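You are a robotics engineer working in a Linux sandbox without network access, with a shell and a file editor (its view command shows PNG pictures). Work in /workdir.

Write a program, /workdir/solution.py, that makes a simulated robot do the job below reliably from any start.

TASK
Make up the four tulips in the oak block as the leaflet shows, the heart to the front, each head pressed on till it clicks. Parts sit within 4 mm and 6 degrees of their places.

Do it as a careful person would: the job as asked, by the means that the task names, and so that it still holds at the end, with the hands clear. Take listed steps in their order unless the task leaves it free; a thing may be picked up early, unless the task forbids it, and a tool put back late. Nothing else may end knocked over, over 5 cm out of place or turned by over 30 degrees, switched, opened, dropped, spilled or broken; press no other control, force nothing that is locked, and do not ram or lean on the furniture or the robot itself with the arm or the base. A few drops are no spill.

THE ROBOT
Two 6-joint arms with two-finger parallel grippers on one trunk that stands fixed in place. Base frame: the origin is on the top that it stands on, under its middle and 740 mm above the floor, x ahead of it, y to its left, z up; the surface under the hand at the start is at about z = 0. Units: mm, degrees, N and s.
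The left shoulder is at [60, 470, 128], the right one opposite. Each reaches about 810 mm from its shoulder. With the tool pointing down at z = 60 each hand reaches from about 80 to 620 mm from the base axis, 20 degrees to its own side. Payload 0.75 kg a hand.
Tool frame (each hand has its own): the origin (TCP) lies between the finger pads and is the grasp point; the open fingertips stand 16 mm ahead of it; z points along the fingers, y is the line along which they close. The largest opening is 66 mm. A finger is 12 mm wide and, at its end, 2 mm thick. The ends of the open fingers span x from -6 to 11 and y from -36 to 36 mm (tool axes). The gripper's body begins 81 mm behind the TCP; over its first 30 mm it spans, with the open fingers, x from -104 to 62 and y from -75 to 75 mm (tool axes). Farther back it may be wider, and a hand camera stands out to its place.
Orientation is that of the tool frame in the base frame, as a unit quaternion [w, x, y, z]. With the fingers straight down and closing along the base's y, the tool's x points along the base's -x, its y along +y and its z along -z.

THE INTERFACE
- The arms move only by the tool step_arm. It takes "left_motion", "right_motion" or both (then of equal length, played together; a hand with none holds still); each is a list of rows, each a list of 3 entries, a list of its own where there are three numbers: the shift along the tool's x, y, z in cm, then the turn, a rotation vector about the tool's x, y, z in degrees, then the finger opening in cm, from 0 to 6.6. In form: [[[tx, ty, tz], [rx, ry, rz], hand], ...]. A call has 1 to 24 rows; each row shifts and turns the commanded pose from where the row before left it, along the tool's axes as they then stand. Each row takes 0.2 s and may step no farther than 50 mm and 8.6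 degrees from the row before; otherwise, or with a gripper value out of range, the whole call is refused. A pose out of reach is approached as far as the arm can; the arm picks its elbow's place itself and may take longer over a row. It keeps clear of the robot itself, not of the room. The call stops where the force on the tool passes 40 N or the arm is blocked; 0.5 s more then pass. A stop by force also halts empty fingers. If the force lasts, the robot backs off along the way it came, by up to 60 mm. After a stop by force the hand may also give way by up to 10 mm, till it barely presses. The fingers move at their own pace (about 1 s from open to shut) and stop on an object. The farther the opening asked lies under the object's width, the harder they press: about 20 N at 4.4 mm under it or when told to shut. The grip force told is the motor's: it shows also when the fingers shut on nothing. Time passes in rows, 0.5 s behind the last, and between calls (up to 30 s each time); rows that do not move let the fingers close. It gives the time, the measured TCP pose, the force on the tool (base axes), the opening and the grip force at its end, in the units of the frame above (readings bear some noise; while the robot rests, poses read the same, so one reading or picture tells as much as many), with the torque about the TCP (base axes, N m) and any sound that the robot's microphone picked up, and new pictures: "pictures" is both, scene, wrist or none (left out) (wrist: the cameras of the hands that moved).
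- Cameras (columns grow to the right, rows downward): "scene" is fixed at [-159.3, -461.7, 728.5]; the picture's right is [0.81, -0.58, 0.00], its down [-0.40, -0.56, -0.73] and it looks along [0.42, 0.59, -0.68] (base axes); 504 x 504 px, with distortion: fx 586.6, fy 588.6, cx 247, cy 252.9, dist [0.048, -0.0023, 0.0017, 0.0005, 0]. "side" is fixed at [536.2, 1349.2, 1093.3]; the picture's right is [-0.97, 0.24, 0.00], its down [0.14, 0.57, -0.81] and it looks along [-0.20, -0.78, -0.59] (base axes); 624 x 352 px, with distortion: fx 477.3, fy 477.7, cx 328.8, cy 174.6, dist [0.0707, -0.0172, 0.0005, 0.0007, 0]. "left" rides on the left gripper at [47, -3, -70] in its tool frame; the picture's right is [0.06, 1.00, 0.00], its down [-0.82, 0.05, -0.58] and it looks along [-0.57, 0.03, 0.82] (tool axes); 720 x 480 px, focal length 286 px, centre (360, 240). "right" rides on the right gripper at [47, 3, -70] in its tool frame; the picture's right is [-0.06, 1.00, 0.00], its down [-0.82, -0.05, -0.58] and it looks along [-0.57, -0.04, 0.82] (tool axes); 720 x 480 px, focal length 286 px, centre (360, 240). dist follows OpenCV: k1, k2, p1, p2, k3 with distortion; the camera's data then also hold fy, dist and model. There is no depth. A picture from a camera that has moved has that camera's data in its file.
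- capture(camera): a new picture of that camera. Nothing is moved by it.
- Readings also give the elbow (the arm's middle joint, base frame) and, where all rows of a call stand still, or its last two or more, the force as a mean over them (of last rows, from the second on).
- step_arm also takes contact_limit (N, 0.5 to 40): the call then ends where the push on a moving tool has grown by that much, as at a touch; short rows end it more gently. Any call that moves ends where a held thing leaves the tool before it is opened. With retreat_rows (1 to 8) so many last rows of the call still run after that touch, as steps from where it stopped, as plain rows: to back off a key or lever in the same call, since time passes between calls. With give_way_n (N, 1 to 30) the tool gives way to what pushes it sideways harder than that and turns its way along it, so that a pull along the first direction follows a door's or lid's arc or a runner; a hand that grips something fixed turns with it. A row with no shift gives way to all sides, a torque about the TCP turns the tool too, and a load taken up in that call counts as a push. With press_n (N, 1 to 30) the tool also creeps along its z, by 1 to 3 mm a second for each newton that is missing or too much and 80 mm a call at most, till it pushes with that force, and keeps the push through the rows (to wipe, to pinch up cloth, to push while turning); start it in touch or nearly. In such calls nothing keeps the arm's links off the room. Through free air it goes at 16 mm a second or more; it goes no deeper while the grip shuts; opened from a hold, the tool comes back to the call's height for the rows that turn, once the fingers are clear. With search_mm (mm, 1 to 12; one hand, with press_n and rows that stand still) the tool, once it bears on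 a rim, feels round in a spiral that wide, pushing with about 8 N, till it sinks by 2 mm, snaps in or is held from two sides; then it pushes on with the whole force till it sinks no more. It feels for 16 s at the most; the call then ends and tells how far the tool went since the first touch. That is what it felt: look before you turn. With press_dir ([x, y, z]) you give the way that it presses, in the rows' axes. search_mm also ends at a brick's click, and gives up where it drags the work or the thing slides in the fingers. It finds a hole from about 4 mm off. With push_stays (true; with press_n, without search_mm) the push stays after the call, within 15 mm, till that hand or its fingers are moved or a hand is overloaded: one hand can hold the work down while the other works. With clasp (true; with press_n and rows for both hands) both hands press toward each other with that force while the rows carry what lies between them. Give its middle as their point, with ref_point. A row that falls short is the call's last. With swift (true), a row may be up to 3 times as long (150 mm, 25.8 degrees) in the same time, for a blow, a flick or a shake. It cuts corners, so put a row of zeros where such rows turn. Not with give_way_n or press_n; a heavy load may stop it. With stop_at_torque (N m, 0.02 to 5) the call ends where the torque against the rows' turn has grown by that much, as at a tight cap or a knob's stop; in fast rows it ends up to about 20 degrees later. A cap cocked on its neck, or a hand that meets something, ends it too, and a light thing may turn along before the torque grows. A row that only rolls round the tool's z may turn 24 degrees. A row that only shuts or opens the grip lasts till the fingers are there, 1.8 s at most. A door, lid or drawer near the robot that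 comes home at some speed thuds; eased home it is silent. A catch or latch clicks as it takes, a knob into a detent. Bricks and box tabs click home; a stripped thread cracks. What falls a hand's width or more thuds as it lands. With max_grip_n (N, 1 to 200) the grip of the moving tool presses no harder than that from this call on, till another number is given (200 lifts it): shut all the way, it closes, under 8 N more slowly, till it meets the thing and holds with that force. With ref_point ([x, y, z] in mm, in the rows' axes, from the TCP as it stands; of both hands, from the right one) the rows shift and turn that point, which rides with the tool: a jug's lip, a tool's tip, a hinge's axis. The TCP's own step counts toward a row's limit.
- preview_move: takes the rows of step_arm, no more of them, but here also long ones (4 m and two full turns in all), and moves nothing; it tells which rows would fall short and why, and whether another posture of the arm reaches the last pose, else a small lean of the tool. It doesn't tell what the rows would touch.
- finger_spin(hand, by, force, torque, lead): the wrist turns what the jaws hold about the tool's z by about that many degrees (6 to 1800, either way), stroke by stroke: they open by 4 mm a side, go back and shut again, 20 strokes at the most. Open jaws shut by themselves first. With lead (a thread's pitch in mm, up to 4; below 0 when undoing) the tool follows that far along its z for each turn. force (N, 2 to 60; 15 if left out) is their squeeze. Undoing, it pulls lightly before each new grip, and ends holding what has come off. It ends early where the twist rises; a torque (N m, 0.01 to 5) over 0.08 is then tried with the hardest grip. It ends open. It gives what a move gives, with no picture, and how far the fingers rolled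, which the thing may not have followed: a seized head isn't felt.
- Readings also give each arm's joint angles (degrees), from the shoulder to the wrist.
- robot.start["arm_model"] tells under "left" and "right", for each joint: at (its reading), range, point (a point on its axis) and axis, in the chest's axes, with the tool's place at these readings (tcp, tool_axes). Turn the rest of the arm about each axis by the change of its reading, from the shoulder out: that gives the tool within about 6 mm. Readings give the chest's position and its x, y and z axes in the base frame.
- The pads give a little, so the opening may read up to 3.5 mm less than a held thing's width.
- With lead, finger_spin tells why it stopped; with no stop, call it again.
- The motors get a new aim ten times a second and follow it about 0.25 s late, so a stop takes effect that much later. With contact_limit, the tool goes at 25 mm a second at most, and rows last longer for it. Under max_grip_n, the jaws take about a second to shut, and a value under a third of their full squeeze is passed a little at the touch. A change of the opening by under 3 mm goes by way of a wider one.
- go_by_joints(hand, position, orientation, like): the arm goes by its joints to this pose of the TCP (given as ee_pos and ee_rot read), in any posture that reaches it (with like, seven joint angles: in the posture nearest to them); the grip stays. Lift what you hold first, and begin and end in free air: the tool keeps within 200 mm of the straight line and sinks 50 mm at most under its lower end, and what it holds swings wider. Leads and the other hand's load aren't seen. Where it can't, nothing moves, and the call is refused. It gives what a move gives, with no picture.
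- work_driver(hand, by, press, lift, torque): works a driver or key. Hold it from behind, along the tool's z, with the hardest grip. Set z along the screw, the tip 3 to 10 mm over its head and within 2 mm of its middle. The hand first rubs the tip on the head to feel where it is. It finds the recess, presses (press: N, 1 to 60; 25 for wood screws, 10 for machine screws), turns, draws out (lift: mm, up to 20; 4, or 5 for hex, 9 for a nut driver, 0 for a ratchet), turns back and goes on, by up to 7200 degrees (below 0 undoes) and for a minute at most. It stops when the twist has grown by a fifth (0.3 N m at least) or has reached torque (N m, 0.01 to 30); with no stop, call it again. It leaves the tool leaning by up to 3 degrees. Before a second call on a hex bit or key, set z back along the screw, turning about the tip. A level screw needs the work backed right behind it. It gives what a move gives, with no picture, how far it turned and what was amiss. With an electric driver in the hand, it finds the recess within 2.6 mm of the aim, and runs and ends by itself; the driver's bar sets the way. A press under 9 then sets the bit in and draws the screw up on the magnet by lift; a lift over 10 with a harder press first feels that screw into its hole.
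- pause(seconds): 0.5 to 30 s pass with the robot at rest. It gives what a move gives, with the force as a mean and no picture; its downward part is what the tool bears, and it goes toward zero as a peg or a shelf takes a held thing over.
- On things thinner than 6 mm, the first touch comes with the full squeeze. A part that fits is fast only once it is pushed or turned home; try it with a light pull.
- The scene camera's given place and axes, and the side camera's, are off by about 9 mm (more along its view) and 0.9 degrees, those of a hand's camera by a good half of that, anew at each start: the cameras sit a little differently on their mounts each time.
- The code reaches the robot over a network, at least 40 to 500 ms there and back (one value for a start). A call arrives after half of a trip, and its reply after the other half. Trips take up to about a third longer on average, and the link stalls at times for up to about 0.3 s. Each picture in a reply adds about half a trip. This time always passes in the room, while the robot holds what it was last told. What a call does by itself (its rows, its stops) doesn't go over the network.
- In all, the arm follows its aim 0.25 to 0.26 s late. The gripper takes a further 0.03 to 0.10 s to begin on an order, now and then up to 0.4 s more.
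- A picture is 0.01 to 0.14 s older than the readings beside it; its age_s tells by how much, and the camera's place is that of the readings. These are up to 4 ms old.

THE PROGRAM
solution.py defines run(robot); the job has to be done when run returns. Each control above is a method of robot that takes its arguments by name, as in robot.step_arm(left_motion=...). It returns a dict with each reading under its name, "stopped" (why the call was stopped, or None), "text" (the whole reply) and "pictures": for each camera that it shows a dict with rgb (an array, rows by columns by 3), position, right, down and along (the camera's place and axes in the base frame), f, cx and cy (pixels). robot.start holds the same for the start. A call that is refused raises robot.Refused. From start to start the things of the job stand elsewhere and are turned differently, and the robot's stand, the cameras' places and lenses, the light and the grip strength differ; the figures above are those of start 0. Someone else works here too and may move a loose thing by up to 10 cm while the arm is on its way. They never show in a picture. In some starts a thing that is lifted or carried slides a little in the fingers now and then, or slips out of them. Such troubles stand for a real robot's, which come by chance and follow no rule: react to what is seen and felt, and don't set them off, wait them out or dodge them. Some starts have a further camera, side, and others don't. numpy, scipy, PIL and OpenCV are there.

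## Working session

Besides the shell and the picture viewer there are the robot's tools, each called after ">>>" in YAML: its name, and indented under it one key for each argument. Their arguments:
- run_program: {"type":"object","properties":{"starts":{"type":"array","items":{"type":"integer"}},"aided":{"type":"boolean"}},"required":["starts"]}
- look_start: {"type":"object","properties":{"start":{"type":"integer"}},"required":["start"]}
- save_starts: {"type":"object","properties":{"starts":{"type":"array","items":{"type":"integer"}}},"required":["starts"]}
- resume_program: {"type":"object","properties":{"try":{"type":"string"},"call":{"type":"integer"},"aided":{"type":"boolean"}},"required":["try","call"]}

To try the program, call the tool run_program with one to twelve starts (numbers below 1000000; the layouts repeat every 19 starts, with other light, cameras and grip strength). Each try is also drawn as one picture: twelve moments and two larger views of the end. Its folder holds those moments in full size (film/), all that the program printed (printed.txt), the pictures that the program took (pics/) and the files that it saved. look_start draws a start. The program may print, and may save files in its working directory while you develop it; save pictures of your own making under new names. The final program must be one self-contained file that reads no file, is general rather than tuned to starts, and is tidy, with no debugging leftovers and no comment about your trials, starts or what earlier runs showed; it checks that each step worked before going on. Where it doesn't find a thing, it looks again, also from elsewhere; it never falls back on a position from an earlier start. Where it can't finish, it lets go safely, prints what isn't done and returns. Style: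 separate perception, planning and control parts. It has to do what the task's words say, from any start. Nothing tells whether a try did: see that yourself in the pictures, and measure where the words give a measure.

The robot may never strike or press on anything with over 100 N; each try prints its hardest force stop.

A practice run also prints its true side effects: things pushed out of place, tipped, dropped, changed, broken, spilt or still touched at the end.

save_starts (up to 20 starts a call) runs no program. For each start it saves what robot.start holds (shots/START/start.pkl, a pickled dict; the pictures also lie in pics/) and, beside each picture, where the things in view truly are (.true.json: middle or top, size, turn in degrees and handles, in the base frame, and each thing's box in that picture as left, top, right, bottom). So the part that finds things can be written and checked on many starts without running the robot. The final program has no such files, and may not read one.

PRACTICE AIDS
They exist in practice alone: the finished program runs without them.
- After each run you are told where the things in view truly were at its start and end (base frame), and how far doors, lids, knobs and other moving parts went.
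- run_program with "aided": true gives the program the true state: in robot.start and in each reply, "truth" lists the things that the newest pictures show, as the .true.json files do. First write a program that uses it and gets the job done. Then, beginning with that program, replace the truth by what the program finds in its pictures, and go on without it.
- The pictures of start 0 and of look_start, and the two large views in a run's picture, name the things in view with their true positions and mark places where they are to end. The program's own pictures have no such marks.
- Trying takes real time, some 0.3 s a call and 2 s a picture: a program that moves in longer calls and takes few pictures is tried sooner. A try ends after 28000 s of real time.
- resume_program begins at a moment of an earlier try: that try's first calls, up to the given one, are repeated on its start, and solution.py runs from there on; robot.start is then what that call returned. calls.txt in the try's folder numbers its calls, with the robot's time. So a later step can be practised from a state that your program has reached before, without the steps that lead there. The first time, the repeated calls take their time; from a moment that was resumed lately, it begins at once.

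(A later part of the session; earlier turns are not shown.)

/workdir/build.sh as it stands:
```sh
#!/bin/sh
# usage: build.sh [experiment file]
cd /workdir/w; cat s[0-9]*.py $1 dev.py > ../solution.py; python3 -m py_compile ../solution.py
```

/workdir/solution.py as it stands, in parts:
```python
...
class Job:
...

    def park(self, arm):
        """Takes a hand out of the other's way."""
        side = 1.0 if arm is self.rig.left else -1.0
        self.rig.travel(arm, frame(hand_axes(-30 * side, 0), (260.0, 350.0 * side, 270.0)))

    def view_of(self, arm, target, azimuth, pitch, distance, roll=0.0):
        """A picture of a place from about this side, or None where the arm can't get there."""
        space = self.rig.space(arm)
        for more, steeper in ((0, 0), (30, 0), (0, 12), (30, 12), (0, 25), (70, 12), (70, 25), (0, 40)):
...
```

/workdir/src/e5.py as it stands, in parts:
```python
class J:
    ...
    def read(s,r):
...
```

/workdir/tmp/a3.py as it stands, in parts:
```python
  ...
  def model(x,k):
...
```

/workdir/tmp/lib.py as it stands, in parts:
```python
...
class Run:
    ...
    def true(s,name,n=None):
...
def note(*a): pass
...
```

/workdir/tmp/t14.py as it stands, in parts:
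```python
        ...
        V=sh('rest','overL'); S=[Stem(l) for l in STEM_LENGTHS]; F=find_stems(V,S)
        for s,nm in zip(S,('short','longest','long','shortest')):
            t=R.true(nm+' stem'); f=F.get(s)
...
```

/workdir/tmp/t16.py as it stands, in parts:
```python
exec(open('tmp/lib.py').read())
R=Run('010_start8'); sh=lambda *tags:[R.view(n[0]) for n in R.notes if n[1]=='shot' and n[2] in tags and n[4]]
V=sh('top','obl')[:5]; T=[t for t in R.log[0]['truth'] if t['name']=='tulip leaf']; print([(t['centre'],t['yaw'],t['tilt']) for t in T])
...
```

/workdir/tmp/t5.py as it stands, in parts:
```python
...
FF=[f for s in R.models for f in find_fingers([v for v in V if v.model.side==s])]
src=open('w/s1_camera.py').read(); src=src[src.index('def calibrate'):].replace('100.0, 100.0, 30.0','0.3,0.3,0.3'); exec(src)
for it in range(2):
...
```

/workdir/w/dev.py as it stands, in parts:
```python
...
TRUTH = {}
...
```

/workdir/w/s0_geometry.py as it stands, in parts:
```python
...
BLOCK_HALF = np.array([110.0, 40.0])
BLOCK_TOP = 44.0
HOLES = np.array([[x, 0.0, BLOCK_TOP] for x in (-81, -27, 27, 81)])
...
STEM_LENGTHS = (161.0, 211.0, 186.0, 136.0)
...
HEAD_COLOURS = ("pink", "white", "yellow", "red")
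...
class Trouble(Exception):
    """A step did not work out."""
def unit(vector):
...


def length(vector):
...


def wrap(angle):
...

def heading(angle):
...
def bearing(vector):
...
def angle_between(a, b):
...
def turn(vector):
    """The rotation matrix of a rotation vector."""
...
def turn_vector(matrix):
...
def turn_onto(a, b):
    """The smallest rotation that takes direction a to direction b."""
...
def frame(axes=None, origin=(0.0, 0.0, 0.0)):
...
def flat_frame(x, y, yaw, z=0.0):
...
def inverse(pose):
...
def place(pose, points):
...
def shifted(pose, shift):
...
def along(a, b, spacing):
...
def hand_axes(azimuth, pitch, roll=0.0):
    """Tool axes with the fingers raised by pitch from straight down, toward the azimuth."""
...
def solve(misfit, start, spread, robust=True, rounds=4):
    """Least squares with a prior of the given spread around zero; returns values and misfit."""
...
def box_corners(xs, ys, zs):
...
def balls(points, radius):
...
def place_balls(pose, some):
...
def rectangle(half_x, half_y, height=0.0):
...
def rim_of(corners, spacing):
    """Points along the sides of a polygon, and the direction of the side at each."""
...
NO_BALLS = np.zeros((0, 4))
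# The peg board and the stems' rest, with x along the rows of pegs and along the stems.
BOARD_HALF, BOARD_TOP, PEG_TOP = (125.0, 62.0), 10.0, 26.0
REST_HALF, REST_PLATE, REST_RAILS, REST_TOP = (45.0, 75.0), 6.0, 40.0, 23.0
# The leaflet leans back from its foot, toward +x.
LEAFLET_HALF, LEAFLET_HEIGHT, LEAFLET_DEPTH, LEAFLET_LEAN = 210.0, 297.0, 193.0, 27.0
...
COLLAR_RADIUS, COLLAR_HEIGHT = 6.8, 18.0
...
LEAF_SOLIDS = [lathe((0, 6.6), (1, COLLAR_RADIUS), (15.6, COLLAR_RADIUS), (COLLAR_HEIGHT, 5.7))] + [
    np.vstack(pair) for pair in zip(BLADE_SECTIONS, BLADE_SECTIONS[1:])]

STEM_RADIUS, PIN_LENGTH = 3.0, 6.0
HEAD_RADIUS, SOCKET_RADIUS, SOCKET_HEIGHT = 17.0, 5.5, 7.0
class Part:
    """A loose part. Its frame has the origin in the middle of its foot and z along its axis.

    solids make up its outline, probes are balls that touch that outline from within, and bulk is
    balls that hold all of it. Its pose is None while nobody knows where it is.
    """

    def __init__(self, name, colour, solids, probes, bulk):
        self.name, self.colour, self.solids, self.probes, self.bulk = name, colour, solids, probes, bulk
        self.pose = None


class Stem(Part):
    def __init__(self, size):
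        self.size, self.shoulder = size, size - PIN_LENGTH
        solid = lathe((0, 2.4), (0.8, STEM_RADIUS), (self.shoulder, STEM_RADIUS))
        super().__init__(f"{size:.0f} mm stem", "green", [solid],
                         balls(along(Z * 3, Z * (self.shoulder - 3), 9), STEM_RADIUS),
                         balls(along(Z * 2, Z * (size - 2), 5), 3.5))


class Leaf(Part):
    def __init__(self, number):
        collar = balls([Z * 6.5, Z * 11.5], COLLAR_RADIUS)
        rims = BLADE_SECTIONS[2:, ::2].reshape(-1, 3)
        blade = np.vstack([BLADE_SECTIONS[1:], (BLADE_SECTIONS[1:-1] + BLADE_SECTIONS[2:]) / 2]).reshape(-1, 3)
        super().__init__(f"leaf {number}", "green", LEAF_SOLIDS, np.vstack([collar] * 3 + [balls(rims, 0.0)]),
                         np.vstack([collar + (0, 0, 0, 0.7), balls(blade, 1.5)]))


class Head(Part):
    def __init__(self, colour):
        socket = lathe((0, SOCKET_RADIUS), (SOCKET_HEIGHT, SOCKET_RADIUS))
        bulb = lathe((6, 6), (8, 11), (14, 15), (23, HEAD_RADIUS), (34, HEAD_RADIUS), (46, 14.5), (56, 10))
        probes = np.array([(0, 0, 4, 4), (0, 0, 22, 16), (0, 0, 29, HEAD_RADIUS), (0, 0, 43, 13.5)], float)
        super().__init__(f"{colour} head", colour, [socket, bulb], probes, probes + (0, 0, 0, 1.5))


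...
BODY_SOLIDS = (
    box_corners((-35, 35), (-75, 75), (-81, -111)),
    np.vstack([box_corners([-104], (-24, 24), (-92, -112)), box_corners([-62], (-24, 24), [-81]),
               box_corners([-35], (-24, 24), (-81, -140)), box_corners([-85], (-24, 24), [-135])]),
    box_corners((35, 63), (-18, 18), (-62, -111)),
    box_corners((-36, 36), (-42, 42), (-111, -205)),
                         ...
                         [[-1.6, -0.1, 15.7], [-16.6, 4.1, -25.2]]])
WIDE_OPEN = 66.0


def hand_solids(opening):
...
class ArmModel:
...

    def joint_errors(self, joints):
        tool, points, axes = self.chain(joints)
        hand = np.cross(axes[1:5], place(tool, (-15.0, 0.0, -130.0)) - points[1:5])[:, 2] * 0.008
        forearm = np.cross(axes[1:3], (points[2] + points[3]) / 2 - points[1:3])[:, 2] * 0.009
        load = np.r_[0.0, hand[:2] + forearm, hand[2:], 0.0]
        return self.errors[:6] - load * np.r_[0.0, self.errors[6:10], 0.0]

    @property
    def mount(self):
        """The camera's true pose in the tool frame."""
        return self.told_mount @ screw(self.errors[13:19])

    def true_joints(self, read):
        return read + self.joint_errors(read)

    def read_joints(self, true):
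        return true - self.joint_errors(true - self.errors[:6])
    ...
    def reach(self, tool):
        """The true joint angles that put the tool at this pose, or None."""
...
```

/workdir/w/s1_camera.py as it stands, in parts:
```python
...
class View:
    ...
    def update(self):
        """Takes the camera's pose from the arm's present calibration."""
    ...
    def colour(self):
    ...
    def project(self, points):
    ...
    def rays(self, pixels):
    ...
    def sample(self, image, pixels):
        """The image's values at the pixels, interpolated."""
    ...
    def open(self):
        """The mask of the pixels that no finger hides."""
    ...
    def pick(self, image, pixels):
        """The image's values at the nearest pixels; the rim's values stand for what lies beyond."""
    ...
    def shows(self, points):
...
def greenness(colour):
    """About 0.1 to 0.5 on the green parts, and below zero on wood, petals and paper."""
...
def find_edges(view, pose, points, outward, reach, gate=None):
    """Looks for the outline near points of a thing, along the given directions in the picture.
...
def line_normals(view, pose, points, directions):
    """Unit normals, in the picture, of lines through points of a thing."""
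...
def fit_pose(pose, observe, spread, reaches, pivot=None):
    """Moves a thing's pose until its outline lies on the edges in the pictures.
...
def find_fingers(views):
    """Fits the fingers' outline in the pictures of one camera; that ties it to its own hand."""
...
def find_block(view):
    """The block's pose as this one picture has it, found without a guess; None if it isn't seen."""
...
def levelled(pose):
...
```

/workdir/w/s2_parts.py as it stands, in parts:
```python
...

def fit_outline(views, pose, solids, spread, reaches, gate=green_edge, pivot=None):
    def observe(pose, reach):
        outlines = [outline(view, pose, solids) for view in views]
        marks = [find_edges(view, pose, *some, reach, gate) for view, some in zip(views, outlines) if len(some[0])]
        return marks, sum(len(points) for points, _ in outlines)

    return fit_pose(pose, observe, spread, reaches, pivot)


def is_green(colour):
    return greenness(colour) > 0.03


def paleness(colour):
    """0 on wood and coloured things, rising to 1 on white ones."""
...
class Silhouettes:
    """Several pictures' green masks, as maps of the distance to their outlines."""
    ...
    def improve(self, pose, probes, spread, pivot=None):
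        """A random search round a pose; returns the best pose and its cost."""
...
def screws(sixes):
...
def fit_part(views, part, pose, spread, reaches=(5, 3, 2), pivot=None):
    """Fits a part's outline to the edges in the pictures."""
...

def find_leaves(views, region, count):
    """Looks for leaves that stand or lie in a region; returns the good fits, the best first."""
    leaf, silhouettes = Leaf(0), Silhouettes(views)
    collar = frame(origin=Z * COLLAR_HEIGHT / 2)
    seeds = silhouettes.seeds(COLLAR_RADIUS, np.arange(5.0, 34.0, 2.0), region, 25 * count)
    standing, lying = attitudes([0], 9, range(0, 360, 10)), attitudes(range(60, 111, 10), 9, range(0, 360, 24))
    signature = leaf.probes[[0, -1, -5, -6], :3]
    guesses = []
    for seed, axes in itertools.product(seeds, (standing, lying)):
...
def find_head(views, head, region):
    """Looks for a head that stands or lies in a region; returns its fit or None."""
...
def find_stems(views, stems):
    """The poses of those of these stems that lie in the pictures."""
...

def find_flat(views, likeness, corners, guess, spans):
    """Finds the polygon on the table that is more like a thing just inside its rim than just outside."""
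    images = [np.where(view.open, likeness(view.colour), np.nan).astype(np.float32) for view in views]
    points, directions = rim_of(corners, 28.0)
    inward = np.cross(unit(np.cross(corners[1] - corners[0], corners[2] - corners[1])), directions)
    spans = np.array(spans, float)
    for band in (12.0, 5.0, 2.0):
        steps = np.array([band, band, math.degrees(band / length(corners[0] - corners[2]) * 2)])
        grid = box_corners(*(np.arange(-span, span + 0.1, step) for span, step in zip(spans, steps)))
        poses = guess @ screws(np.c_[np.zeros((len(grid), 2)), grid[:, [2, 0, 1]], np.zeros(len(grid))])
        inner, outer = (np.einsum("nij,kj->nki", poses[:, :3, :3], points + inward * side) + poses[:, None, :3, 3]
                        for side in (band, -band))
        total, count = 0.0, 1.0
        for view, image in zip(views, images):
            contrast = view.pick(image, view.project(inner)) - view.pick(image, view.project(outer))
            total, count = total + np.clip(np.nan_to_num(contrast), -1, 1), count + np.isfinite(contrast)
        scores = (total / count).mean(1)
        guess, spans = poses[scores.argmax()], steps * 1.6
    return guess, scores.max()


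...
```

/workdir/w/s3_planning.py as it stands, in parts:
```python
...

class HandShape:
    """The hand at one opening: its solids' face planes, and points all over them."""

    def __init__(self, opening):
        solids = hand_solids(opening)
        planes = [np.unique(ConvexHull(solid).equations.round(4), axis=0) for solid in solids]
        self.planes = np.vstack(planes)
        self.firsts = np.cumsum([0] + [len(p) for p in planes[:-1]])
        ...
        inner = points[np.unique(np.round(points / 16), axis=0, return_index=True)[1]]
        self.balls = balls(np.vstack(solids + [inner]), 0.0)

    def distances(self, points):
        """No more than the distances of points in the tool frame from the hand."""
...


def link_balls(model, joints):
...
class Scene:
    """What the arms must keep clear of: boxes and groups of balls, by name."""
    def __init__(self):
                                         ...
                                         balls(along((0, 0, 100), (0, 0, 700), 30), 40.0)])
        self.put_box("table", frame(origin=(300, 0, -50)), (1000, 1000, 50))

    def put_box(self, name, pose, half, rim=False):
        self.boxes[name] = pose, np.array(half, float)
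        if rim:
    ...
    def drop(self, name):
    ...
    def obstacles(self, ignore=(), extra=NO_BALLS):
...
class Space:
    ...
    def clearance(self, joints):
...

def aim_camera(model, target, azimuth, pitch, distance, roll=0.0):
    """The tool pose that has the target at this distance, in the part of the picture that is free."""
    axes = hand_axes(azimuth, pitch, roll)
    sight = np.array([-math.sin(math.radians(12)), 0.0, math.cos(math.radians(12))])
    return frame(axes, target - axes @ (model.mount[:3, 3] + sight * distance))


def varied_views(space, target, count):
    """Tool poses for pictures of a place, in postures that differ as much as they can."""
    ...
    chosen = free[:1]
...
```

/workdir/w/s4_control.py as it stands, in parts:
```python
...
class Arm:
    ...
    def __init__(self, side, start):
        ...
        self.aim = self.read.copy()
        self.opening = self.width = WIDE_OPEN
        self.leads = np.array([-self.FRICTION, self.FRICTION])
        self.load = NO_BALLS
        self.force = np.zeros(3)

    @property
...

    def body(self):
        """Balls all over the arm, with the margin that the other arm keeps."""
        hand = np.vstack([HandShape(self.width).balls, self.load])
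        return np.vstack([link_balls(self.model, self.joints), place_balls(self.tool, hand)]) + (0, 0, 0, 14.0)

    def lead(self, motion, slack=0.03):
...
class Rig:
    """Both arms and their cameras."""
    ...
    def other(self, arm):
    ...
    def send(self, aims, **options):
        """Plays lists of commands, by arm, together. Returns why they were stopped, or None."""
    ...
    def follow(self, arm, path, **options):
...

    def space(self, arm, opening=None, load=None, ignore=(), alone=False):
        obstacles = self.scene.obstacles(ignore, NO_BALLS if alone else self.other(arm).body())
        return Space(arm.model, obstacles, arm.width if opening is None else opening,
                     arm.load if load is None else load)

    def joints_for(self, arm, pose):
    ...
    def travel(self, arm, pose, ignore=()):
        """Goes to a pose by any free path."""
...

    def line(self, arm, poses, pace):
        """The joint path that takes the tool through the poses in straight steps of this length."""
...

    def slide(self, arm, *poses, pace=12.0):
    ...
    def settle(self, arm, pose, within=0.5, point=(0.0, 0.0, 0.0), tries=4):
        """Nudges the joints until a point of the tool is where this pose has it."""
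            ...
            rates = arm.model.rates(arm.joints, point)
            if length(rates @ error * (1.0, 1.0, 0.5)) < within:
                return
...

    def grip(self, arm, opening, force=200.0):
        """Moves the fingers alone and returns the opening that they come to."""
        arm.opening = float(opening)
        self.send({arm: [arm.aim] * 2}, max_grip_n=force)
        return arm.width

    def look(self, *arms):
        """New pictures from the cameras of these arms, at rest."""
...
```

```bash
cd /workdir; python3 - <<'E'
p='w/s0_geometry.py'; s=open(p).read()
s=s.replace('''BOARD_HALF, BOARD_TOP, PEG_TOP = (125.0, 62.0), 10.0, 26.0
''','''BOARD_HALF, BOARD_TOP, PEG_TOP = (125.0, 62.0), 10.0, 26.0
PEGS = box_corners((-99, -33, 33, 99), (-33, 33), [BOARD_TOP])
''')
s=s.replace('''    balls that hold all of it. Its pose is None while nobody knows where it is.
    """

    def __init__(self, name, colour, solids, probes, bulk):
        self.name, self.colour, self.solids, self.probes, self.bulk = name, colour, solids, probes, bulk
        self.pose = None
''','''    balls that hold all of it. width is what the fingers span. Its pose is None while it is in a
    hand or nobody knows where it is.
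    """

    def __init__(self, name, colour, width, solids, probes, bulk):
        self.name, self.colour, self.width = name, colour, width
        self.solids, self.probes, self.bulk = solids, probes, bulk
        self.pose = None
        self.fitted = False
''').replace('"green", [solid],','"green", 2 * STEM_RADIUS, [solid],').replace('''"green", LEAF_SOLIDS, np.vstack([collar] * 3 + [balls(rims, 0.0)]),
''','''"green", 2 * COLLAR_RADIUS, LEAF_SOLIDS,
                         np.vstack([collar] * 3 + [balls(rims, 0.0)]),
''').replace('colour, [socket, bulb], probes','colour, 2 * HEAD_RADIUS, [socket, bulb], probes')
s=s.replace('WIDE_OPEN = 66.0\n','WIDE_OPEN = 66.0\nPAD_MIDDLE = 2.7\n')
open(p,'w').write(s)

p='w/s1_camera.py'; s=open(p).read()
s=s.replace('''    @property
    def eye(self):''','''    def align(self, point, pixel):
        """Turns the camera's pose so that the point shows at this pixel."""
        self.camera = frame(turn_onto(self.rays(pixel), point - self.eye) @ self.camera[:3, :3], self.eye)

    @property
    def eye(self):''')
open(p,'w').write(s)

p='w/s2_parts.py'; s=open(p).read()
a=s.index('def find_flat')
s=s[:a]+'''def rim_contrast(views, images, corners, poses, band):
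    """For a polygon at each of these poses, how much higher the images are just inside its rim than outside."""
    points, directions = rim_of(corners, 28.0)
    inward = np.cross(unit(np.cross(corners[1] - corners[0], corners[2] - corners[1])), directions)
    inner, outer = (np.einsum("nij,kj->nki", poses[:, :3, :3], points + inward * side) + poses[:, None, :3, 3]
                    for side in (band, -band))
    total, count = 0.0, 1.0
    for view, image in zip(views, images):
        image = np.where(view.open, image, np.nan)
        contrast = view.pick(image, view.project(inner)) - view.pick(image, view.project(outer))
        total, count = total + np.clip(np.nan_to_num(contrast), -1, 1), count + np.isfinite(contrast)
    return (total / count).mean(1)


def find_leaflet(views):
    """The pose of the leaflet's foot, or None."""
    sheet = rectangle(LEAFLET_HEIGHT / 2, LEAFLET_HALF) + X * LEAFLET_HEIGHT / 2
    sheet = place(frame(turn(Y * (LEAFLET_LEAN - 90.0))), sheet)
    images = [paleness(view.colour) for view in views]
    guess, spans = flat_frame(490, 80, 0), (12.0, 100.0, 220.0)
    for band in (12.0, 5.0, 2.0):
        steps = np.array([band / 4.5, band, band])
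        grid = box_corners(*(np.arange(-span, span + 0.1, step) for span, step in zip(spans, steps)))
        poses = guess @ screws(np.pad(grid, ((0, 0), (2, 1))))
        scores = rim_contrast(views, images, sheet, poses, band)
        guess, spans = poses[scores.argmax()], steps * 1.6
    return guess if scores.max() > 0.04 else None


def find_board(views, feet):
    """The peg board's pose, from the feet of parts of which some stand on its pegs; or None."""
    poses, matches = [], []
    for (a, b), (c, d) in itertools.product(itertools.combinations(feet, 2), itertools.permutations(PEGS, 2)):
        yaw = wrap(bearing(b - a) - bearing(d - c))
        if abs(length((b - a)[:2]) - length(d - c)) < 4 and abs(yaw) <= 90:
            pose = flat_frame(0, 0, yaw)
            pose[:3, 3] = (a + b) / 2 - place(pose, (c + d) / 2)
            pose[2, 3] = np.clip(np.median(feet[:, 2]) - BOARD_TOP, -3, 3)
            gaps = length((place(pose, PEGS)[:, None] - feet)[..., :2]).min(0)
            poses.append(pose)
            matches.append(np.clip(1.0 - gaps / 8.0, 0, 1).sum())
    if not poses:
        return None
    images = [3.0 * np.log(view.colour[..., 0] + 20.0) for view in views]
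    scores = rim_contrast(views, images, rectangle(*BOARD_HALF, BOARD_TOP), np.array(poses), 5.0)
    return poses[(scores + 0.15 * np.array(matches)).argmax()]


# =============================================================================================
# Perception: a part in the hand, and the place that it is to go on
# =============================================================================================

def triangulate(views, pixels):
    """The point that the pictures show at these pixels. Their cameras are then made to agree on it."""
    across = [np.eye(3) - np.outer(ray, ray) for ray in (view.rays(pixel) for view, pixel in zip(views, pixels))]
    point = np.linalg.solve(sum(across), sum(some @ view.eye for some, view in zip(across, views)))
    point = point - across[0] @ (point - views[0].eye)
    for view, pixel in zip(views[1:], pixels[1:]):
        view.align(point, pixel)
    return point


def hole_pixel(view, guess):
    """The middle of the dark hole that shows near a point of the block's top, or None."""
    steps = np.arange(-15.0, 15.1, 0.25)
    points = guess + box_corners(steps, steps, [0.0]).reshape(len(steps), len(steps), 3)
    pixels = view.project(points)
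    colours = view.sample(view.colour, pixels)
    free = view.pick(view.open, pixels) & (cv2.dilate(is_green(colours).astype(np.uint8), np.ones((5, 5), np.uint8)) == 0)
    if free.mean() < 0.4:
        return None
    darkness = np.clip(0.85 - colours[..., 0] / np.median(colours[free][:, 0]), 0, 0.4) * free
    discs = cv2.GaussianBlur(darkness, (0, 0), 9) - cv2.GaussianBlur(darkness, (0, 0), 26)
    middle = points.reshape(-1, 3)[discs.argmax()]
    for _ in range(3):
        weights = darkness * (length(points - middle) < 5.5)
        if weights.sum() < 40:
            return None
        middle = np.einsum("ij,ijk->k", weights, points) / weights.sum()
    return view.project(middle)


def find_hole(views, guess):
    """A frame at the mouth of a hole, with z up; None unless all pictures show it."""
    pixels = [hole_pixel(view, guess[:3, 3]) for view in views]
    if any(pixel is None for pixel in pixels):
        return None
    return frame(origin=triangulate(views, pixels))


def green_end(view, pose, reach):
    """The pixel where a stem ends that lies below this frame's origin, along its z; or None."""
    stations = np.arange(-reach - 4.0, reach + 4.0, 0.1)
    points = place(pose, stations[:, None] * Z)
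    sideways = unit(np.cross(pose[:3, 2], pose[:3, 3] - view.eye))
    colours = sum(view.sample(view.colour, view.project(points + sideways * k)) for k in (-0.8, 0.0, 0.8)) / 3
    green = np.clip(greenness(colours) / 0.06, 0, 1)
    best = np.argmax(np.cumsum(green - 0.5)[40:-25]) + 40
    if green[best - 40:best].mean() < 0.7 or green[best:best + 25].mean() > 0.4 or not view.shows(points[best - 20:best + 20]).all():
        return None
    # The rim that faces the camera is what bounds the green.
    toward = np.cross(pose[:3, 2], sideways)
    return view.project(points[best] + toward * np.sign(toward @ (points[best] - view.eye)) * STEM_RADIUS * 0.0)


def find_stem_top(views, stem):
    """A frame at the tip of a standing stem's pin, with z along the stem; or None."""
    piece = Stem(50.0)
    pose = stem.pose @ frame(origin=Z * (stem.size - piece.size))
    pivot = pose @ frame(origin=Z * (piece.shoulder - 12.0))
    pose, _ = Silhouettes(views).improve(pose, piece.probes, [0.7, 0.7, 0.01, 3, 3, 0.01], pivot)
    fit = fit_sides(views, pose, 5.0, piece.shoulder - 5.0, [1, 1, 0.01, 2, 2, 0.01])
    shoulder = fit.pose @ frame(origin=Z * piece.shoulder)
    pixels = [green_end(view, shoulder, 9.0) for view in views]
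    if fit.support < 0.4 or any(pixel is None for pixel in pixels):
        return None
    return frame(shoulder[:3, :3], triangulate(views, pixels)) @ frame(origin=Z * PIN_LENGTH)


def fit_sides(views, pose, low, high, spread, reaches=(6, 3, 2)):
    """Fits the two sides of a stem between two heights."""

    def observe(pose, reach):
        marks, sought = [], 0
        for view in views:
            sideways = unit(np.cross(Z, place(inverse(pose), view.eye)))
            spine = along(Z * low, Z * high, 1.5)
            points = np.vstack([spine + sideways * STEM_RADIUS, spine - sideways * STEM_RADIUS])
            outward = unit(view.project(place(pose, points)) - view.project(place(pose, points * Z)))
            normals = line_normals(view, pose, points, Z)
            normals *= np.sign((normals * outward).sum(1))[:, None]
            seen = view.shows(place(pose, points))
            sought += seen.sum()
            if seen.any():
                marks.append(find_edges(view, pose, points[seen], normals[seen], reach, green_edge))
        return marks, sought

    return fit_pose(pose, observe, spread, reaches, pose @ frame(origin=Z * (low + high) / 2))


def find_held(views, part, guess, pads, play):
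    """Fits a part that sits between the pads, which are at the origin of that frame (tool axes).

    play tells how far it may be from the guess: 1 after a grasp, less where it was seen a moment ago.
    """
    spread = np.array([1.5, 6.0, 8.0 if isinstance(part, Leaf) else 1.5, 3.0, 1.0, 3.0]) * play
    if part.colour == "green":
        guess, _ = Silhouettes(views).improve(guess, part.probes, spread, pads)
    return fit_part(views, part, guess, np.maximum(spread, 1.0), (12, 6, 3, 2), pads)


def find_again(view, part):
    """Fits a part to one close picture, which tells little about how far off it is."""
    middle = place(part.pose, part.probes[0, :3])
    pivot = frame(turn_onto(Z, middle - view.eye), middle)
    guess = part.pose
    if part.colour == "green":
        guess, _ = Silhouettes([view]).improve(guess, part.probes, [0.3, 0.3, 1, 3, 3, 0.01], pivot)
    return fit_part([view], part, guess, [0.2, 0.2, 1, 3, 3, 0.05], (8, 4, 2), pivot)
'''
a=s.index('def fit_outline'); b=s.index('def is_green'); s=s[:a]+s[b:]
open(p,'w').write(s)

p='w/s3_planning.py'; s=open(p).read()
s=s.replace('''        planes = [np.unique(ConvexHull(solid).equations.round(4), axis=0) for solid in solids]
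''','''        # The body keeps a little more distance than the fingers.
        margins = [0.0] * 4 + [4.0] * len(BODY_SOLIDS)
        planes = [np.unique(ConvexHull(solid).equations.round(4), axis=0) - (0, 0, 0, margin)
                  for solid, margin in zip(solids, margins)]
''').replace('''        self.balls = balls(np.vstack(solids + [inner]), 0.0)
''','''        points = np.vstack(solids + [inner])
        self.balls = balls(points, np.where(points[:, 2] < -60, 4.0, 0.0))
''')
s=s.replace('''        self.put_box("table", frame(origin=(300, 0, -50)), (1000, 1000, 50))
''','''        self.put_box("table", frame(origin=(300, 0, -50)), (1000, 1000, 50))
        for side in (1, -1):
            self.put_box(f"base {side}", frame(origin=(40, 470 * side, 0)), (105, 100, 70))
''')
s=s.replace('''def aim_camera(model, target, azimuth, pitch, distance, roll=0.0):
    """The tool pose that has the target at this distance, in the part of the picture that is free."""
    axes = hand_axes(azimuth, pitch, roll)
    sight = np.array([-math.sin(math.radians(12)), 0.0, math.cos(math.radians(12))])
''','''def aim_camera(model, target, azimuth, pitch, distance, raised=12.0):
    """The tool pose from which the camera sees the target at this distance, raised over the fingers' direction."""
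    axes = hand_axes(azimuth, pitch)
    sight = turn(-Y * raised) @ Z
''')
a=s.index('def varied_views')
s=s[:a]+'''def most_varied(features, count):
    """The numbers of as many rows as asked for that differ as much as they can."""
    chosen = [int(length(features - features.mean(0)).argmax())] if len(features) else []
    while len(chosen) < min(count, len(features)):
        chosen.append(int(length(features[:, None] - features[chosen]).min(1).argmax()))
    return chosen


def easy_views(space, target, pitches, distances, raised=12.0):
    """Tool poses for pictures of a place that are free and don't twist the wrist far, with their joints."""
    poses = [aim_camera(space.model, target, *way, raised) for way in itertools.product(range(-180, 180, 20), pitches, distances)]
    reached = [(pose, space.model.reach(pose)) for pose in poses]
    return [(pose, joints) for pose, joints in reached if joints is not None and abs(joints[5]) < 125
            and abs(joints[3]) < 75 and joints[4] > 25 and space.clearance(joints) > 18]


def varied_views(space, target, count):
    """Tool poses for pictures of a place, in postures that differ as much as they can."""
    ways = easy_views(space, target, (-30, -15, 0, 15, 30, 45, 55), (200, 260))
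    chosen = most_varied(np.array([joints * (1, 1, 1, 1, 1, 0.4) for _, joints in ways]).reshape(-1, 6), count)
    return [ways[k][0] for k in sorted(chosen, key=lambda k: -ways[k][1][5])]


def survey_views(space, target, distance, count, azimuth=None):
    """Tool poses for pictures of a place from different sides; with azimuth, the hand heads roughly that way."""
    for farther in (0, 50, 110):
        ways = easy_views(space, target, (-40, -30, -15, 0, 15), [distance + farther], 16.0)
        ways = [way for way in ways if azimuth is None or abs(wrap(bearing(-way[0][:3, 0]) - azimuth)) < 42]
        if len(ways) >= 3 * count:
            break
    chosen = most_varied(np.array([(pose @ space.model.mount)[:3, 3] for pose, _ in ways]).reshape(-1, 3), count)
    return [ways[k][0] for k in sorted(chosen, key=lambda k: ways[k][1][5])]


def sight_is_free(eye, point, obstacles, hand, tool):
    """Whether nothing but the last few millimetres round a point lies between it and a camera."""
    sight = along(point + unit(eye - point) * 9.0, eye, 4.0)
    return min(obstacles.gaps(balls(sight, 0.0)).min() - 2.0, hand.distances(place(inverse(tool), sight)).min() - 3.0) > 0


def watching_pose(space, point, elevation, holder, tool, seen, now):
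    """Where one hand's camera best watches a point while the other hand, at this tool pose, works there.

    The view should cross that of the holder's own camera, and no things in seen may hide the point.
    """
    own = bearing(point - (tool @ holder.model.mount)[:3, 3])
    options = []
    for azimuth, steeper, distance, raised in itertools.product(range(-180, 180, 10), (-10, 0, 10, 20), (165, 200, 250), (12, 28)):
        crossing = abs(wrap(azimuth - own))
        pose = aim_camera(space.model, point, azimuth, 90 - elevation - steeper - raised, distance, raised)
        joints = space.model.reach(pose) if 45 < crossing < 140 else None
        if joints is not None:
            cost = abs(crossing - 100) / 25 + abs(steeper) / 12 + distance / 45 + np.abs(joints - now).max() / 120
            options.append((cost + max(0.0, abs(joints[3]) - 90) / 30, pose, joints))
    hand = HandShape(holder.width)
    for _, pose, joints in sorted(options, key=lambda option: option[0]):
        eye = (pose @ space.model.mount)[:3, 3]
        if space.clearance(joints) > 12 and sight_is_free(eye, point, seen, hand, tool):
            return pose
    raise Trouble("there is no place to watch from")


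# A way to hold a part: the pads meet its axis at a height, so deep in the hand's z. The fingers are
# pitched from its axis and head along spin; cost tells how little it suits the job.
Grasp = namedtuple("Grasp", "height pitch spin depth cost")


def hand_on(grasp):
    """The tool's pose in the part's frame."""
    return frame(hand_axes(grasp.spin, grasp.pitch), Z * grasp.height) @ frame(origin=(-PAD_MIDDLE, 0.0, -grasp.depth))


def grasps_for(part, spin_wanted=0.0):
    spins = range(-180, 180, 10)
    if isinstance(part, Stem):
        return [Grasp(h, p, s, d, abs(h - 48) / 12 + abs(p - 56) / 6 + abs(d - 8) / 5)
                for h, p, s, d in itertools.product(range(36, 73, 3), (52, 56, 61), spins, (8, 11, 13))]
    if isinstance(part, Head):
        return [Grasp(h, p, s, d, abs(h - 29) / 5 + abs(p - 42) / 12 + abs(d - 2) / 5)
                for h, p, s, d in itertools.product((26, 29, 32), (15, 25, 35, 42, 50, 60), spins, (2, 6))]
    return [Grasp(h, p, s, d, abs(h - 9) / 4 + abs(p - 58) / 14 + abs(d - 9) / 4 + abs(wrap(s - spin_wanted)) / 120)
            for h, p, s, d in itertools.product((7, 9, 11), (20, 30, 40, 50, 58, 66, 80), spins, (9, 12))]


def backed(tool, distance):
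    return tool @ frame(origin=-Z * distance)


def best_grasp(space, part, grasps):
    """The grasp with the most room and the least cost, and that score; None where none has room."""
    options = []
    for grasp in grasps:
        tool = part.pose @ hand_on(grasp)
        if tool[2, 2] < -0.45 and abs(tool[2, 1]) < 0.5:
            joints = space.model.reach(tool)
            if joints is not None and space.model.reach(shifted(tool, Z * 45)) is not None:
                options.append((grasp.cost + 3 * abs(tool[2, 1]) + max(0.0, abs(joints[3]) - 70) / 40, grasp, tool, joints))
    best = None
    for cost, grasp, tool, joints in sorted(options, key=lambda option: option[0]):
        needed = 0.5 if best is None else best[1] + cost
        if needed >= 4.0:
            break
        room = space.clearance(joints)
        if room > needed:
            room = min(room, 4.0, space.room([backed(tool, distance) for distance in (8, 16, 26, 38, 50)]))
        if room > needed:
            best = grasp, room - cost
    return best
'''
open(p,'w').write(s)
E
grep -n "fit_outline\|find_flat" w/*.py
```

```text
(no output)
```

```bash
cd /workdir; python3 - <<'E'
p='w/s2_parts.py'; s=open(p).read()
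a=s.index('    # The rim that faces the camera'); b=s.index('def find_stem_top')
s=s[:a]+'''    # Seen from above, the foot of the pin hides the middle of the stem's end.
    elevation = math.radians(90.0 - angle_between(pose[:3, 2], view.eye - points[best]))
    return view.project(points[best] + pose[:3, 2] * PIN_RADIUS * math.tan(elevation))


'''+s[b:]
open(p,'w').write(s)
p='w/s0_geometry.py'; s=open(p).read()
s=s.replace('STEM_RADIUS, PIN_LENGTH = 3.0, 6.0','STEM_RADIUS, PIN_RADIUS, PIN_LENGTH = 3.0, 2.15, 6.0')
open(p,'w').write(s)
p='w/s4_control.py'; s=open(p).read()
s=s.replace('''        self.load = NO_BALLS
        self.force = np.zeros(3)
''','''        self.part, self.held = None, None
        self.force = np.zeros(3)
''').replace('''    def body(self):
        """Balls all over the arm, with the margin that the other arm keeps."""
        hand = np.vstack([HandShape(self.width).balls, self.load])
        return np.vstack([link_balls(self.model, self.joints), place_balls(self.tool, hand)]) + (0, 0, 0, 14.0)
''','''    @property
    def load(self):
        return NO_BALLS if self.part is None else place_balls(self.held, self.part.bulk)

    def body(self, joints=None):
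        """Balls all over the arm, with the margin that the other arm keeps."""
        joints = self.joints if joints is None else joints
        hand = place_balls(self.model.tool(joints), np.vstack([HandShape(self.width).balls, self.load]))
        return np.vstack([link_balls(self.model, joints), hand]) + (0, 0, 0, 10.0)
''').replace('''    def space(self, arm, opening=None, load=None, ignore=(), alone=False):
        obstacles = self.scene.obstacles(ignore, NO_BALLS if alone else self.other(arm).body())
''','''    def space(self, arm, opening=None, load=None, ignore=(), other=None):
        """The arm's room. other stands for the other arm's body where that is to be elsewhere."""
        obstacles = self.scene.obstacles(ignore, self.other(arm).body() if other is None else other)
''').replace('''            if length(rates @ error * (1.0, 1.0, 0.5)) < within:''','''            note("settle", rates @ error, error)
            if length(rates @ error * (1.0, 1.0, 0.5)) < within:''')
open(p,'w').write(s)
p='w/s3_planning.py'; s=open(p).read()
s=s.replace('class HandShape:','@functools.lru_cache(64)\nclass HandShape:') if False else s
open(p,'w').write(s)
E
cat > w/s5_job.py <<'E'


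# =============================================================================================
# The job
# =============================================================================================

class Table:
    """What is known of the things on the table, and the looking that it comes from."""

    def __init__(self, rig):
        self.rig, self.scene = rig, rig.scene
        self.block = None
        self.stems = [Stem(size) for size in STEM_LENGTHS]
        self.leaves = [Leaf(number) for number in range(1, len(HOLES) + 1)]
        self.heads = [Head(colour) for colour in HEAD_COLOURS]
        # Until they have been seen, the parts and the leaflet may be anywhere within these.
        self.scene.put_box("unseen", frame(origin=(300, 0, 0)), (500, 600, 85))
        self.scene.put_box("leaflet", frame(turn(Y * 25), (440, 110, 0)) @ frame(origin=(100, 0, 100)), (100, 320, 200))

    def put(self, part, pose):
        part.pose = pose
        self.scene.drop(part.name)
        if pose is not None:
            self.scene.balls[part.name] = place_balls(pose, part.bulk)

    def put_block(self, pose):
        self.block = levelled(pose)
        self.scene.put_box("block", self.block, (*BLOCK_HALF, BLOCK_TOP), rim=True)

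    def hole(self, number):
        return frame(origin=place(self.block, HOLES[number]))

    def views_of(self, arm, spot, distance, count, azimuth=None):
        self.rig.park(self.rig.other(arm))
        self.rig.grip(arm, WIDE_OPEN)
        views = []
        for pose in survey_views(self.rig.space(arm), np.array(spot, float), distance, count, azimuth):
            self.rig.travel(arm, pose)
            views.append(self.rig.look(arm))
        return views

    def seek_block(self, arm):
        """Looks over the table from several places until the block is seen."""
        side = 1.0 if arm is self.rig.right else -1.0
        spots = [(320, 20), (250, 20), (390, 20), (320, 140), (320, -100)]
        if self.block is not None:
            spots.insert(0, self.block[:2, 3])
        for (x, y), azimuth, distance in itertools.product(spots, (50, 10), (330, 380)):
            pose = aim_camera(arm.model, np.array([x, y, BLOCK_TOP]), side * azimuth, 0, distance)
            if self.rig.space(arm).room([pose]) > 18:
                self.rig.travel(arm, pose)
                fit = find_block(self.rig.look(arm))
                if fit:
                    self.put_block(fit.pose)
                    return fit
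        raise Trouble("the block is not to be seen")

    def calibrate(self):
        """Looks at the block from many postures, to learn how each arm and camera is off."""
        rig = self.rig
        for _ in range(3):
            finger_fits, block_fits = [], []
            for arm in (rig.right, rig.left):
                rig.park(rig.other(arm))
                fits = [self.seek_block(arm)]
                for pose in varied_views(rig.space(arm), place(self.block, Z * BLOCK_TOP), 8):
                    rig.travel(arm, pose)
                    fits.append(find_block(rig.look(arm)))
                fits = [fit for fit in fits if fit]
                finger_fits += find_fingers([fit.marks[0].view for fit in fits])
                block_fits += fits
            block, misfits = calibrate([arm.model for arm in rig.arms], finger_fits, block_fits, self.block)
            self.put_block(block)
            note("calibrate", misfits, [arm.model.errors.copy() for arm in rig.arms], self.block)
            if len(block_fits) >= 10 and np.percentile(misfits, 85) < 5:
                return [fit.marks[0].view for fit in block_fits]
        raise Trouble("the cameras could not be calibrated")

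    def survey_stems(self):
        """Finds the stems and their rest, with the left hand's camera."""
        arm, seen = self.rig.left, []
        for spot in ((270, 260, 20), (220, 190, 20), (340, 320, 20), (200, 330, 20), (350, 170, 20)):
            views = self.views_of(arm, spot, 380, 2, -80)
            poses = [fit.pose @ frame(origin=Z * stem.size / 2) for stem, fit in find_stems(views, self.stems).items()]
            seen += views
            if poses:
                middle = np.mean(poses, 0)
                views = self.views_of(arm, middle[:3, 3], 290, 3, bearing(middle[:3, 2]) - 90)
                for stem, fit in find_stems(views, self.stems).items():
                    self.put(stem, fit.pose)
            if all(stem.pose is not None for stem in self.stems):
                break
        raised = [stem.pose @ frame(origin=Z * stem.size / 2) for stem in self.stems if stem.pose is not None and stem.pose[2, 3] > 12]
        if raised:
            middle = np.mean(raised, 0)
            rest = flat_frame(*middle[:2, 3], bearing(middle[:3, 2]), middle[2, 3] - REST_STEMS)
            half = REST_HALF[1] + 20.0 * (len(self.stems) - len(raised))
            self.scene.put_box("rest", rest, (REST_HALF[0], half, REST_PLATE))
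            for side in (1, -1):
                self.scene.put_box(f"rail {side}", rest @ frame(origin=X * REST_RAILS * side), (4.5, half, REST_TOP), rim=True)
        return seen

    def survey_board(self):
        """Finds the heads, the leaves and their peg board, with the right hand's camera."""
        arm, seen = self.rig.right, []
        for spot in ((310, -180, 30), (240, -110, 30), (400, -250, 30), (230, -270, 30), (400, -100, 30)):
            views = self.views_of(arm, spot, 380, 3, 70)
            seen += views
            fits = [find_head(views, head, around(spot, 260)) for head in self.heads if head.colour != "white"]
            if sum(fit is not None for fit in fits) < 2:
                continue
            middle = np.median([fit.pose[:3, 3] for fit in fits if fit], 0)
            views = self.views_of(arm, middle + (80, 10, 15), 260, 4, 80)
            for head in self.heads:
                fit = find_head(views, head, around(middle, 130))
                self.put(head, fit and fit.pose)
            for leaf, fit in zip(self.leaves, find_leaves(views, around(middle + (130, 10, 0), 170), len(self.leaves))):
                self.put(leaf, fit.pose)
            if all(part.pose is not None for part in self.leaves + self.heads):
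                break
        feet = np.array([part.pose[:3, 3] for part in self.leaves + self.heads if part.pose is not None and part.pose[2, 2] > 0.9])
        board = find_board(views, feet)
        if board is None:
            raise Trouble("the peg board is not to be seen")
        self.scene.put_box("board", board, (*BOARD_HALF, BOARD_TOP), rim=True)
        self.scene.balls["pegs"] = balls(place(board, np.vstack([PEGS + Z * z for z in (2, 6, 10, PEG_TOP - BOARD_TOP - 2)])), 2.8)
        self.scene.put_box("beyond the board", frame(origin=(300, board[1, 3] - 460, 0)), (500, 300, 45))
        note("board", board)
        return seen

    def survey(self):
        views = self.calibrate()[::2] + self.survey_stems() + self.survey_board()
        for view in views:
            view.update()
        leaflet = find_leaflet(views)
        if leaflet is not None:
            back = frame(turn(Y * LEAFLET_LEAN)) @ frame(origin=(70, 0, LEAFLET_HEIGHT / 2))
            self.scene.put_box("leaflet", leaflet @ back, (73, LEAFLET_HALF + 5, LEAFLET_HEIGHT / 2 + 5), rim=True)
            self.scene.put_box("leaflet's foot", leaflet @ frame(origin=X * (LEAFLET_DEPTH + 60) / 2), (LEAFLET_DEPTH / 2 - 25, LEAFLET_HALF + 5, 100))
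        self.scene.drop("unseen")
        note("survey", leaflet, {part.name: part.pose for part in self.stems + self.leaves + self.heads} and 0)
        note("parts", [(part.name, part.pose) for part in self.stems + self.leaves + self.heads])


class Job:
    def __init__(self, robot):
        self.rig = Rig(robot, Scene())
        self.table = Table(self.rig)

    # ----- Picking a part up

    def pick(self, arm, part, spin_wanted=0.0):
        rig, opening = self.rig, part.width + 14.0
        found = best_grasp(rig.space(arm, opening, other=NO_BALLS), part, grasps_for(part, spin_wanted))
        if found is None:
            raise Trouble(f"there is no room to grasp the {part.name}")
        grasp = found[0]
        note("grasp", part.name, list(grasp), found[1])
        rig.park(rig.other(arm))
        rig.grip(arm, opening)
        rig.travel(arm, backed(part.pose @ hand_on(grasp), 50))
        fit = find_again(rig.look(arm), part)
        note("again", fit.support, fit.pose[:3, 3] - part.pose[:3, 3], fit.pose, part.pose)
        if fit.support > 0.3:
            self.table.put(part, fit.pose)
        tool = part.pose @ hand_on(grasp)
        rig.slide(arm, backed(tool, 30), backed(tool, 8))
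        rig.settle(arm, tool, 1.0)
        rig.look(arm)
        width = rig.grip(arm, 0.0, 20.0)
        note("gripped", width, arm.tool[:3, 3] - tool[:3, 3])
        if abs(width - part.width) > 4.5:
            raise Trouble(f"the fingers missed the {part.name}")
        upward = part.pose[:3, 2] if part.pose[2, 2] > 0.9 else Z
        arm.part, arm.held = part, inverse(hand_on(grasp))
        self.table.put(part, None)
        rig.slide(arm, shifted(arm.tool, upward * 22), pace=4.0)
        rig.slide(arm, shifted(arm.tool, Z * 23))
        return grasp

    # ----- Putting it in its place

    def bring(self, arm, seat, ways, elevation):
        """Takes the held part over a seat and the other hand's camera to where it can watch.

        ways are pairs of a cost and of the tool poses that the hand will then go through.
        """
        rig, watcher = self.rig, self.rig.other(arm)
        space = rig.space(arm, arm.part.width + 10.0, NO_BALLS, other=NO_BALLS)
        scores = [min(space.room(poses), 6.0) for _, poses in ways]
        options = [(room - cost - max(0.0, abs(arm.model.reach(poses[0])[3]) - 80) / 30, poses) for room, (cost, poses) in zip(scores, ways) if room > 0]
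        if not options:
            raise Trouble(f"there is no room to fit the {arm.part.name}")
        score, poses = max(options, key=lambda option: option[0])
        note("way", score, bearing(poses[0][:3, 2]), arm.model.reach(poses[0]))
        rig.park(watcher)
        rig.travel(arm, shifted(poses[0], Z * 15))
        swept = np.vstack([arm.body()] + [arm.body(arm.model.reach(pose)) for pose in poses[::2] + poses[-1:]])
        pose = watching_pose(rig.space(watcher, WIDE_OPEN, other=swept), seat[:3, 3], elevation, arm, poses[0],
                             rig.scene.obstacles(["block"]), watcher.joints)
        note("watch", bearing(pose[:3, 2]), watcher.model.reach(pose))
        rig.grip(watcher, WIDE_OPEN)
        rig.travel(watcher, pose)
        rig.slide(arm, poses[0], pace=5.0)

    def see_held(self, arm, views, play):
        """Measures anew how the part sits in the hand."""
        pads = arm.tool @ frame(origin=(PAD_MIDDLE, 0.0, 7.0))
        fit = find_held(views, arm.part, arm.tool @ arm.held, pads, play)
        change = inverse(pads) @ fit.pose @ inverse(arm.tool @ arm.held) @ pads
        note("held", fit.support, change[:3, 3], turn_vector(change), fit.pose)
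        if fit.support > 0.3:
            arm.held = inverse(arm.tool) @ fit.pose
        return fit.support > 0.3

    def over(self, arm, seat, gap):
        """The tool pose that has the held part in line with a seat, its foot so far above it."""
        part = arm.tool @ arm.held
        return frame(turn_onto(part[:3, 2], seat[:3, 2]) @ part[:3, :3], place(seat, Z * gap)) @ inverse(arm.held)

    def line_up(self, arm, find_seat, gaps):
        """Corrects the hand by both cameras until the part is right over its seat; returns the seat."""
        rig = self.rig
        for attempt in range(7):
            views = rig.look(arm, rig.other(arm))
            seat = find_seat(views)
            if seat is None or not self.see_held(arm, views, 1.0 if attempt == 0 else 0.4):
                note("unseen", seat)
                continue
            off = inverse(seat) @ arm.tool @ arm.held
            note("off", off[:3, 3], angle_between(off[:3, 2], Z), seat)
            if attempt and length(off[:2, 3]) < 0.45 and angle_between(off[:3, 2], Z) < 2 and off[2, 3] < gaps[1] + 2:
                return seat
            rough = length(off[:2, 3]) > 2 or angle_between(off[:3, 2], Z) > 4
            rig.settle(arm, self.over(arm, seat, gaps[0 if rough else 1]), 0.6 if rough else 0.25, arm.held[:3, 3])
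        raise Trouble(f"the {arm.part.name} could not be lined up")

    def lower(self, arm, seat, gaps, most=3.0):
        """Lowers the held part step by step until it lags; returns how high its foot then is over the seat."""
        start = self.over(arm, seat, 0.0)
        for gap in gaps:
            self.rig.follow(arm, [self.rig.joints_for(arm, shifted(start, seat[:3, 2] * gap))])
            foot = place(inverse(seat) @ arm.tool, arm.held[:3, 3])
            note("lower", gap, foot, arm.force)
            if foot[2] > gap + most:
                break
        return foot[2]

    def let_go(self, arm):
        part = arm.part
        self.table.put(part, arm.tool @ arm.held)
        self.rig.grip(arm, part.width + 10.0)
        arm.part = None
        self.rig.slide(arm, backed(arm.tool, 40))
E
python3 - <<'E'
p='/workdir/w/s4_control.py'; s=open(p).read()
s=s.replace('''    def line(self, arm, poses, pace):''','''    def park(self, arm):
        """Takes a hand out of the other's way."""
        side = 1.0 if arm is self.left else -1.0
        pose = frame(hand_axes(-30 * side, 0), (260.0, 370.0 * side, 270.0))
        if length(arm.tool[:3, 3] - pose[:3, 3]) > 40:
            self.travel(arm, pose)

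    def line(self, arm, poses, pace):''').replace('''        arm.opening = float(opening)
        self.send({arm: [arm.aim] * 2}, max_grip_n=force)
''','''        if (opening, force) != (arm.opening, arm.squeeze):
            arm.opening, arm.squeeze = float(opening), force
            self.send({arm: [arm.aim] * 2}, max_grip_n=force)
''').replace('        self.opening = self.width = WIDE_OPEN\n','        self.opening = self.width = WIDE_OPEN\n        self.squeeze = 200.0\n')
open(p,'w').write(s)
p='/workdir/w/s0_geometry.py'; s=open(p).read()
s=s.replace('REST_HALF, REST_PLATE, REST_RAILS, REST_TOP = (45.0, 75.0), 6.0, 40.0, 23.0','REST_HALF, REST_PLATE, REST_RAILS, REST_STEMS, REST_TOP = (45.0, 75.0), 6.0, 40.0, 21.0, 23.0')
open(p,'w').write(s)
p='/workdir/w/s2_parts.py'; s=open(p).read()
s=s.replace('def find_leaves(','''def around(spot, radius):
    """A test for points that lie within this distance of a spot on the table."""
    return lambda points: length(points[:, :2] - np.asarray(spot)[:2]) < radius


def find_leaves(''')
open(p,'w').write(s)
E
cat > w/x_stem.py <<'E'


def experiment(robot):
    job=Job(robot); rig=job.rig; T=job.table; L,R=rig.arms
    T.survey()
    for k in (0,1):
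      try:
        stem=T.stems[k]; g=job.pick(L,stem)
        seat=T.hole(k)
        ways=[]
        for a in range(-180,180,10):
            ps=[seat@flat_frame(0,0,a,z)@inverse(L.held) for z in (16,0,12-g.height)]
            ways.append((0,ps+[backed(ps[-1],40)]))
        job.bring(L,seat,ways,40)
        seat=job.line_up(L,lambda V:find_hole(V,T.hole(k)),(14,7))
        job.lower(L,seat,[4,2,0,-2,-4,-7]+list(range(-10,int(10-g.height),-3)))
        job.see_held(L,rig.look(L,R),1.0)
        job.let_go(L); rig.look(L,R); note('truth',TRUTH.get(['short stem','longest stem'][k])[-1])
      except Trouble as e: note('TROUBLE',str(e)); rig.look(L,R); break
E
./build.sh x_stem.py; cat > tmp/t17.py <<'E'
# offline check of the planners with the truth as poses
exec(open('tmp/lib.py').read())
class Fake:
    def __init__(s,R): s.start=R.log[0]
for st in ('2','4','9','12','5'):
    R=Run('010_start'+st); job=Job(Fake(R)); T=job.table; rig=job.rig; L=rig.left; T.scene.drop('unseen'); T.put_block(R.block)
    for s,nm in zip(T.stems,('short','longest','long','shortest')):
        t=R.true(nm+' stem'); T.put(s,frame(turn_onto(Z,heading(t['yaw']+90)),t['centre'])@frame(origin=-Z*s.size/2))
    m=np.mean([s.pose@frame(origin=Z*s.size/2) for s in T.stems],0); rest=flat_frame(*m[:2,3],bearing(m[:3,2]))
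    for side in(1,-1): T.scene.put_box(f"rail {side}", rest @ frame(origin=X * REST_RAILS * side), (4.5, 75, REST_TOP), rim=True)
    t0=time.time(); print(st,[best_grasp(rig.space(L,20,other=NO_BALLS),s,grasps_for(s)) for s in T.stems],time.time()-t0)
    print([len(survey_views(rig.space(L),m[:3,3],290,3,bearing(m[:3,2])-90))])
E
python3 tmp/t17.py
```

```text
2 [(Grasp(height=60, pitch=56, spin=-20, depth=8, cost=1.0), np.float64(2.9476427806881498)), (Grasp(height=39, pitch=56, spin=-20, depth=8, cost=0.75), np.float64(3.1976427806881498)), (Grasp(height=72, pitch=56, spin=-20, depth=8, cost=2.0), np.float64(1.9476427806881498)), (Grasp(height=48, pitch=56, spin=-20, depth=8, cost=0.0), np.float64(3.9476427806881498))] 0.9038026332855225
[3]
4 [(Grasp(height=60, pitch=56, spin=-40, depth=8, cost=1.0), np.float64(2.842992131271169)), (Grasp(height=39, pitch=56, spin=-40, depth=8, cost=0.75), np.float64(2.8909247766175907)), (Grasp(height=72, pitch=56, spin=-30, depth=8, cost=2.0), np.float64(1.6343919697845575)), (Grasp(height=48, pitch=56, spin=-40, depth=8, cost=0.0), np.float64(3.842992131271169))] 0.9533147811889648
[3]
9 [(Grasp(height=60, pitch=56, spin=-10, depth=8, cost=1.0), np.float64(2.9476427806881493)), (Grasp(height=39, pitch=56, spin=-10, depth=8, cost=0.75), np.float64(3.1976427806881493)), (Grasp(height=72, pitch=56, spin=-10, depth=8, cost=2.0), np.float64(1.9476427806881493)), (Grasp(height=48, pitch=56, spin=-10, depth=8, cost=0.0), np.float64(3.9476427806881493))] 0.9017581939697266
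[3]
12 [(Grasp(height=60, pitch=56, spin=20, depth=8, cost=1.0), np.float64(2.842992131271169)), (Grasp(height=39, pitch=56, spin=20, depth=8, cost=0.75), np.float64(3.092992131271169)), (Grasp(height=72, pitch=56, spin=20, depth=8, cost=2.0), np.float64(1.8429921312711688)), (Grasp(height=48, pitch=56, spin=20, depth=8, cost=0.0), np.float64(3.842992131271169))] 0.9573004245758057
[3]
5 [None, (Grasp(height=39, pitch=56, spin=10, depth=8, cost=0.75), np.float64(3.0750045776594037)), (Grasp(height=66, pitch=61, spin=0, depth=13, cost=3.3333333333333335), np.float64(-1.6993676610313098)), None] 1.9843530654907227
[3]
```

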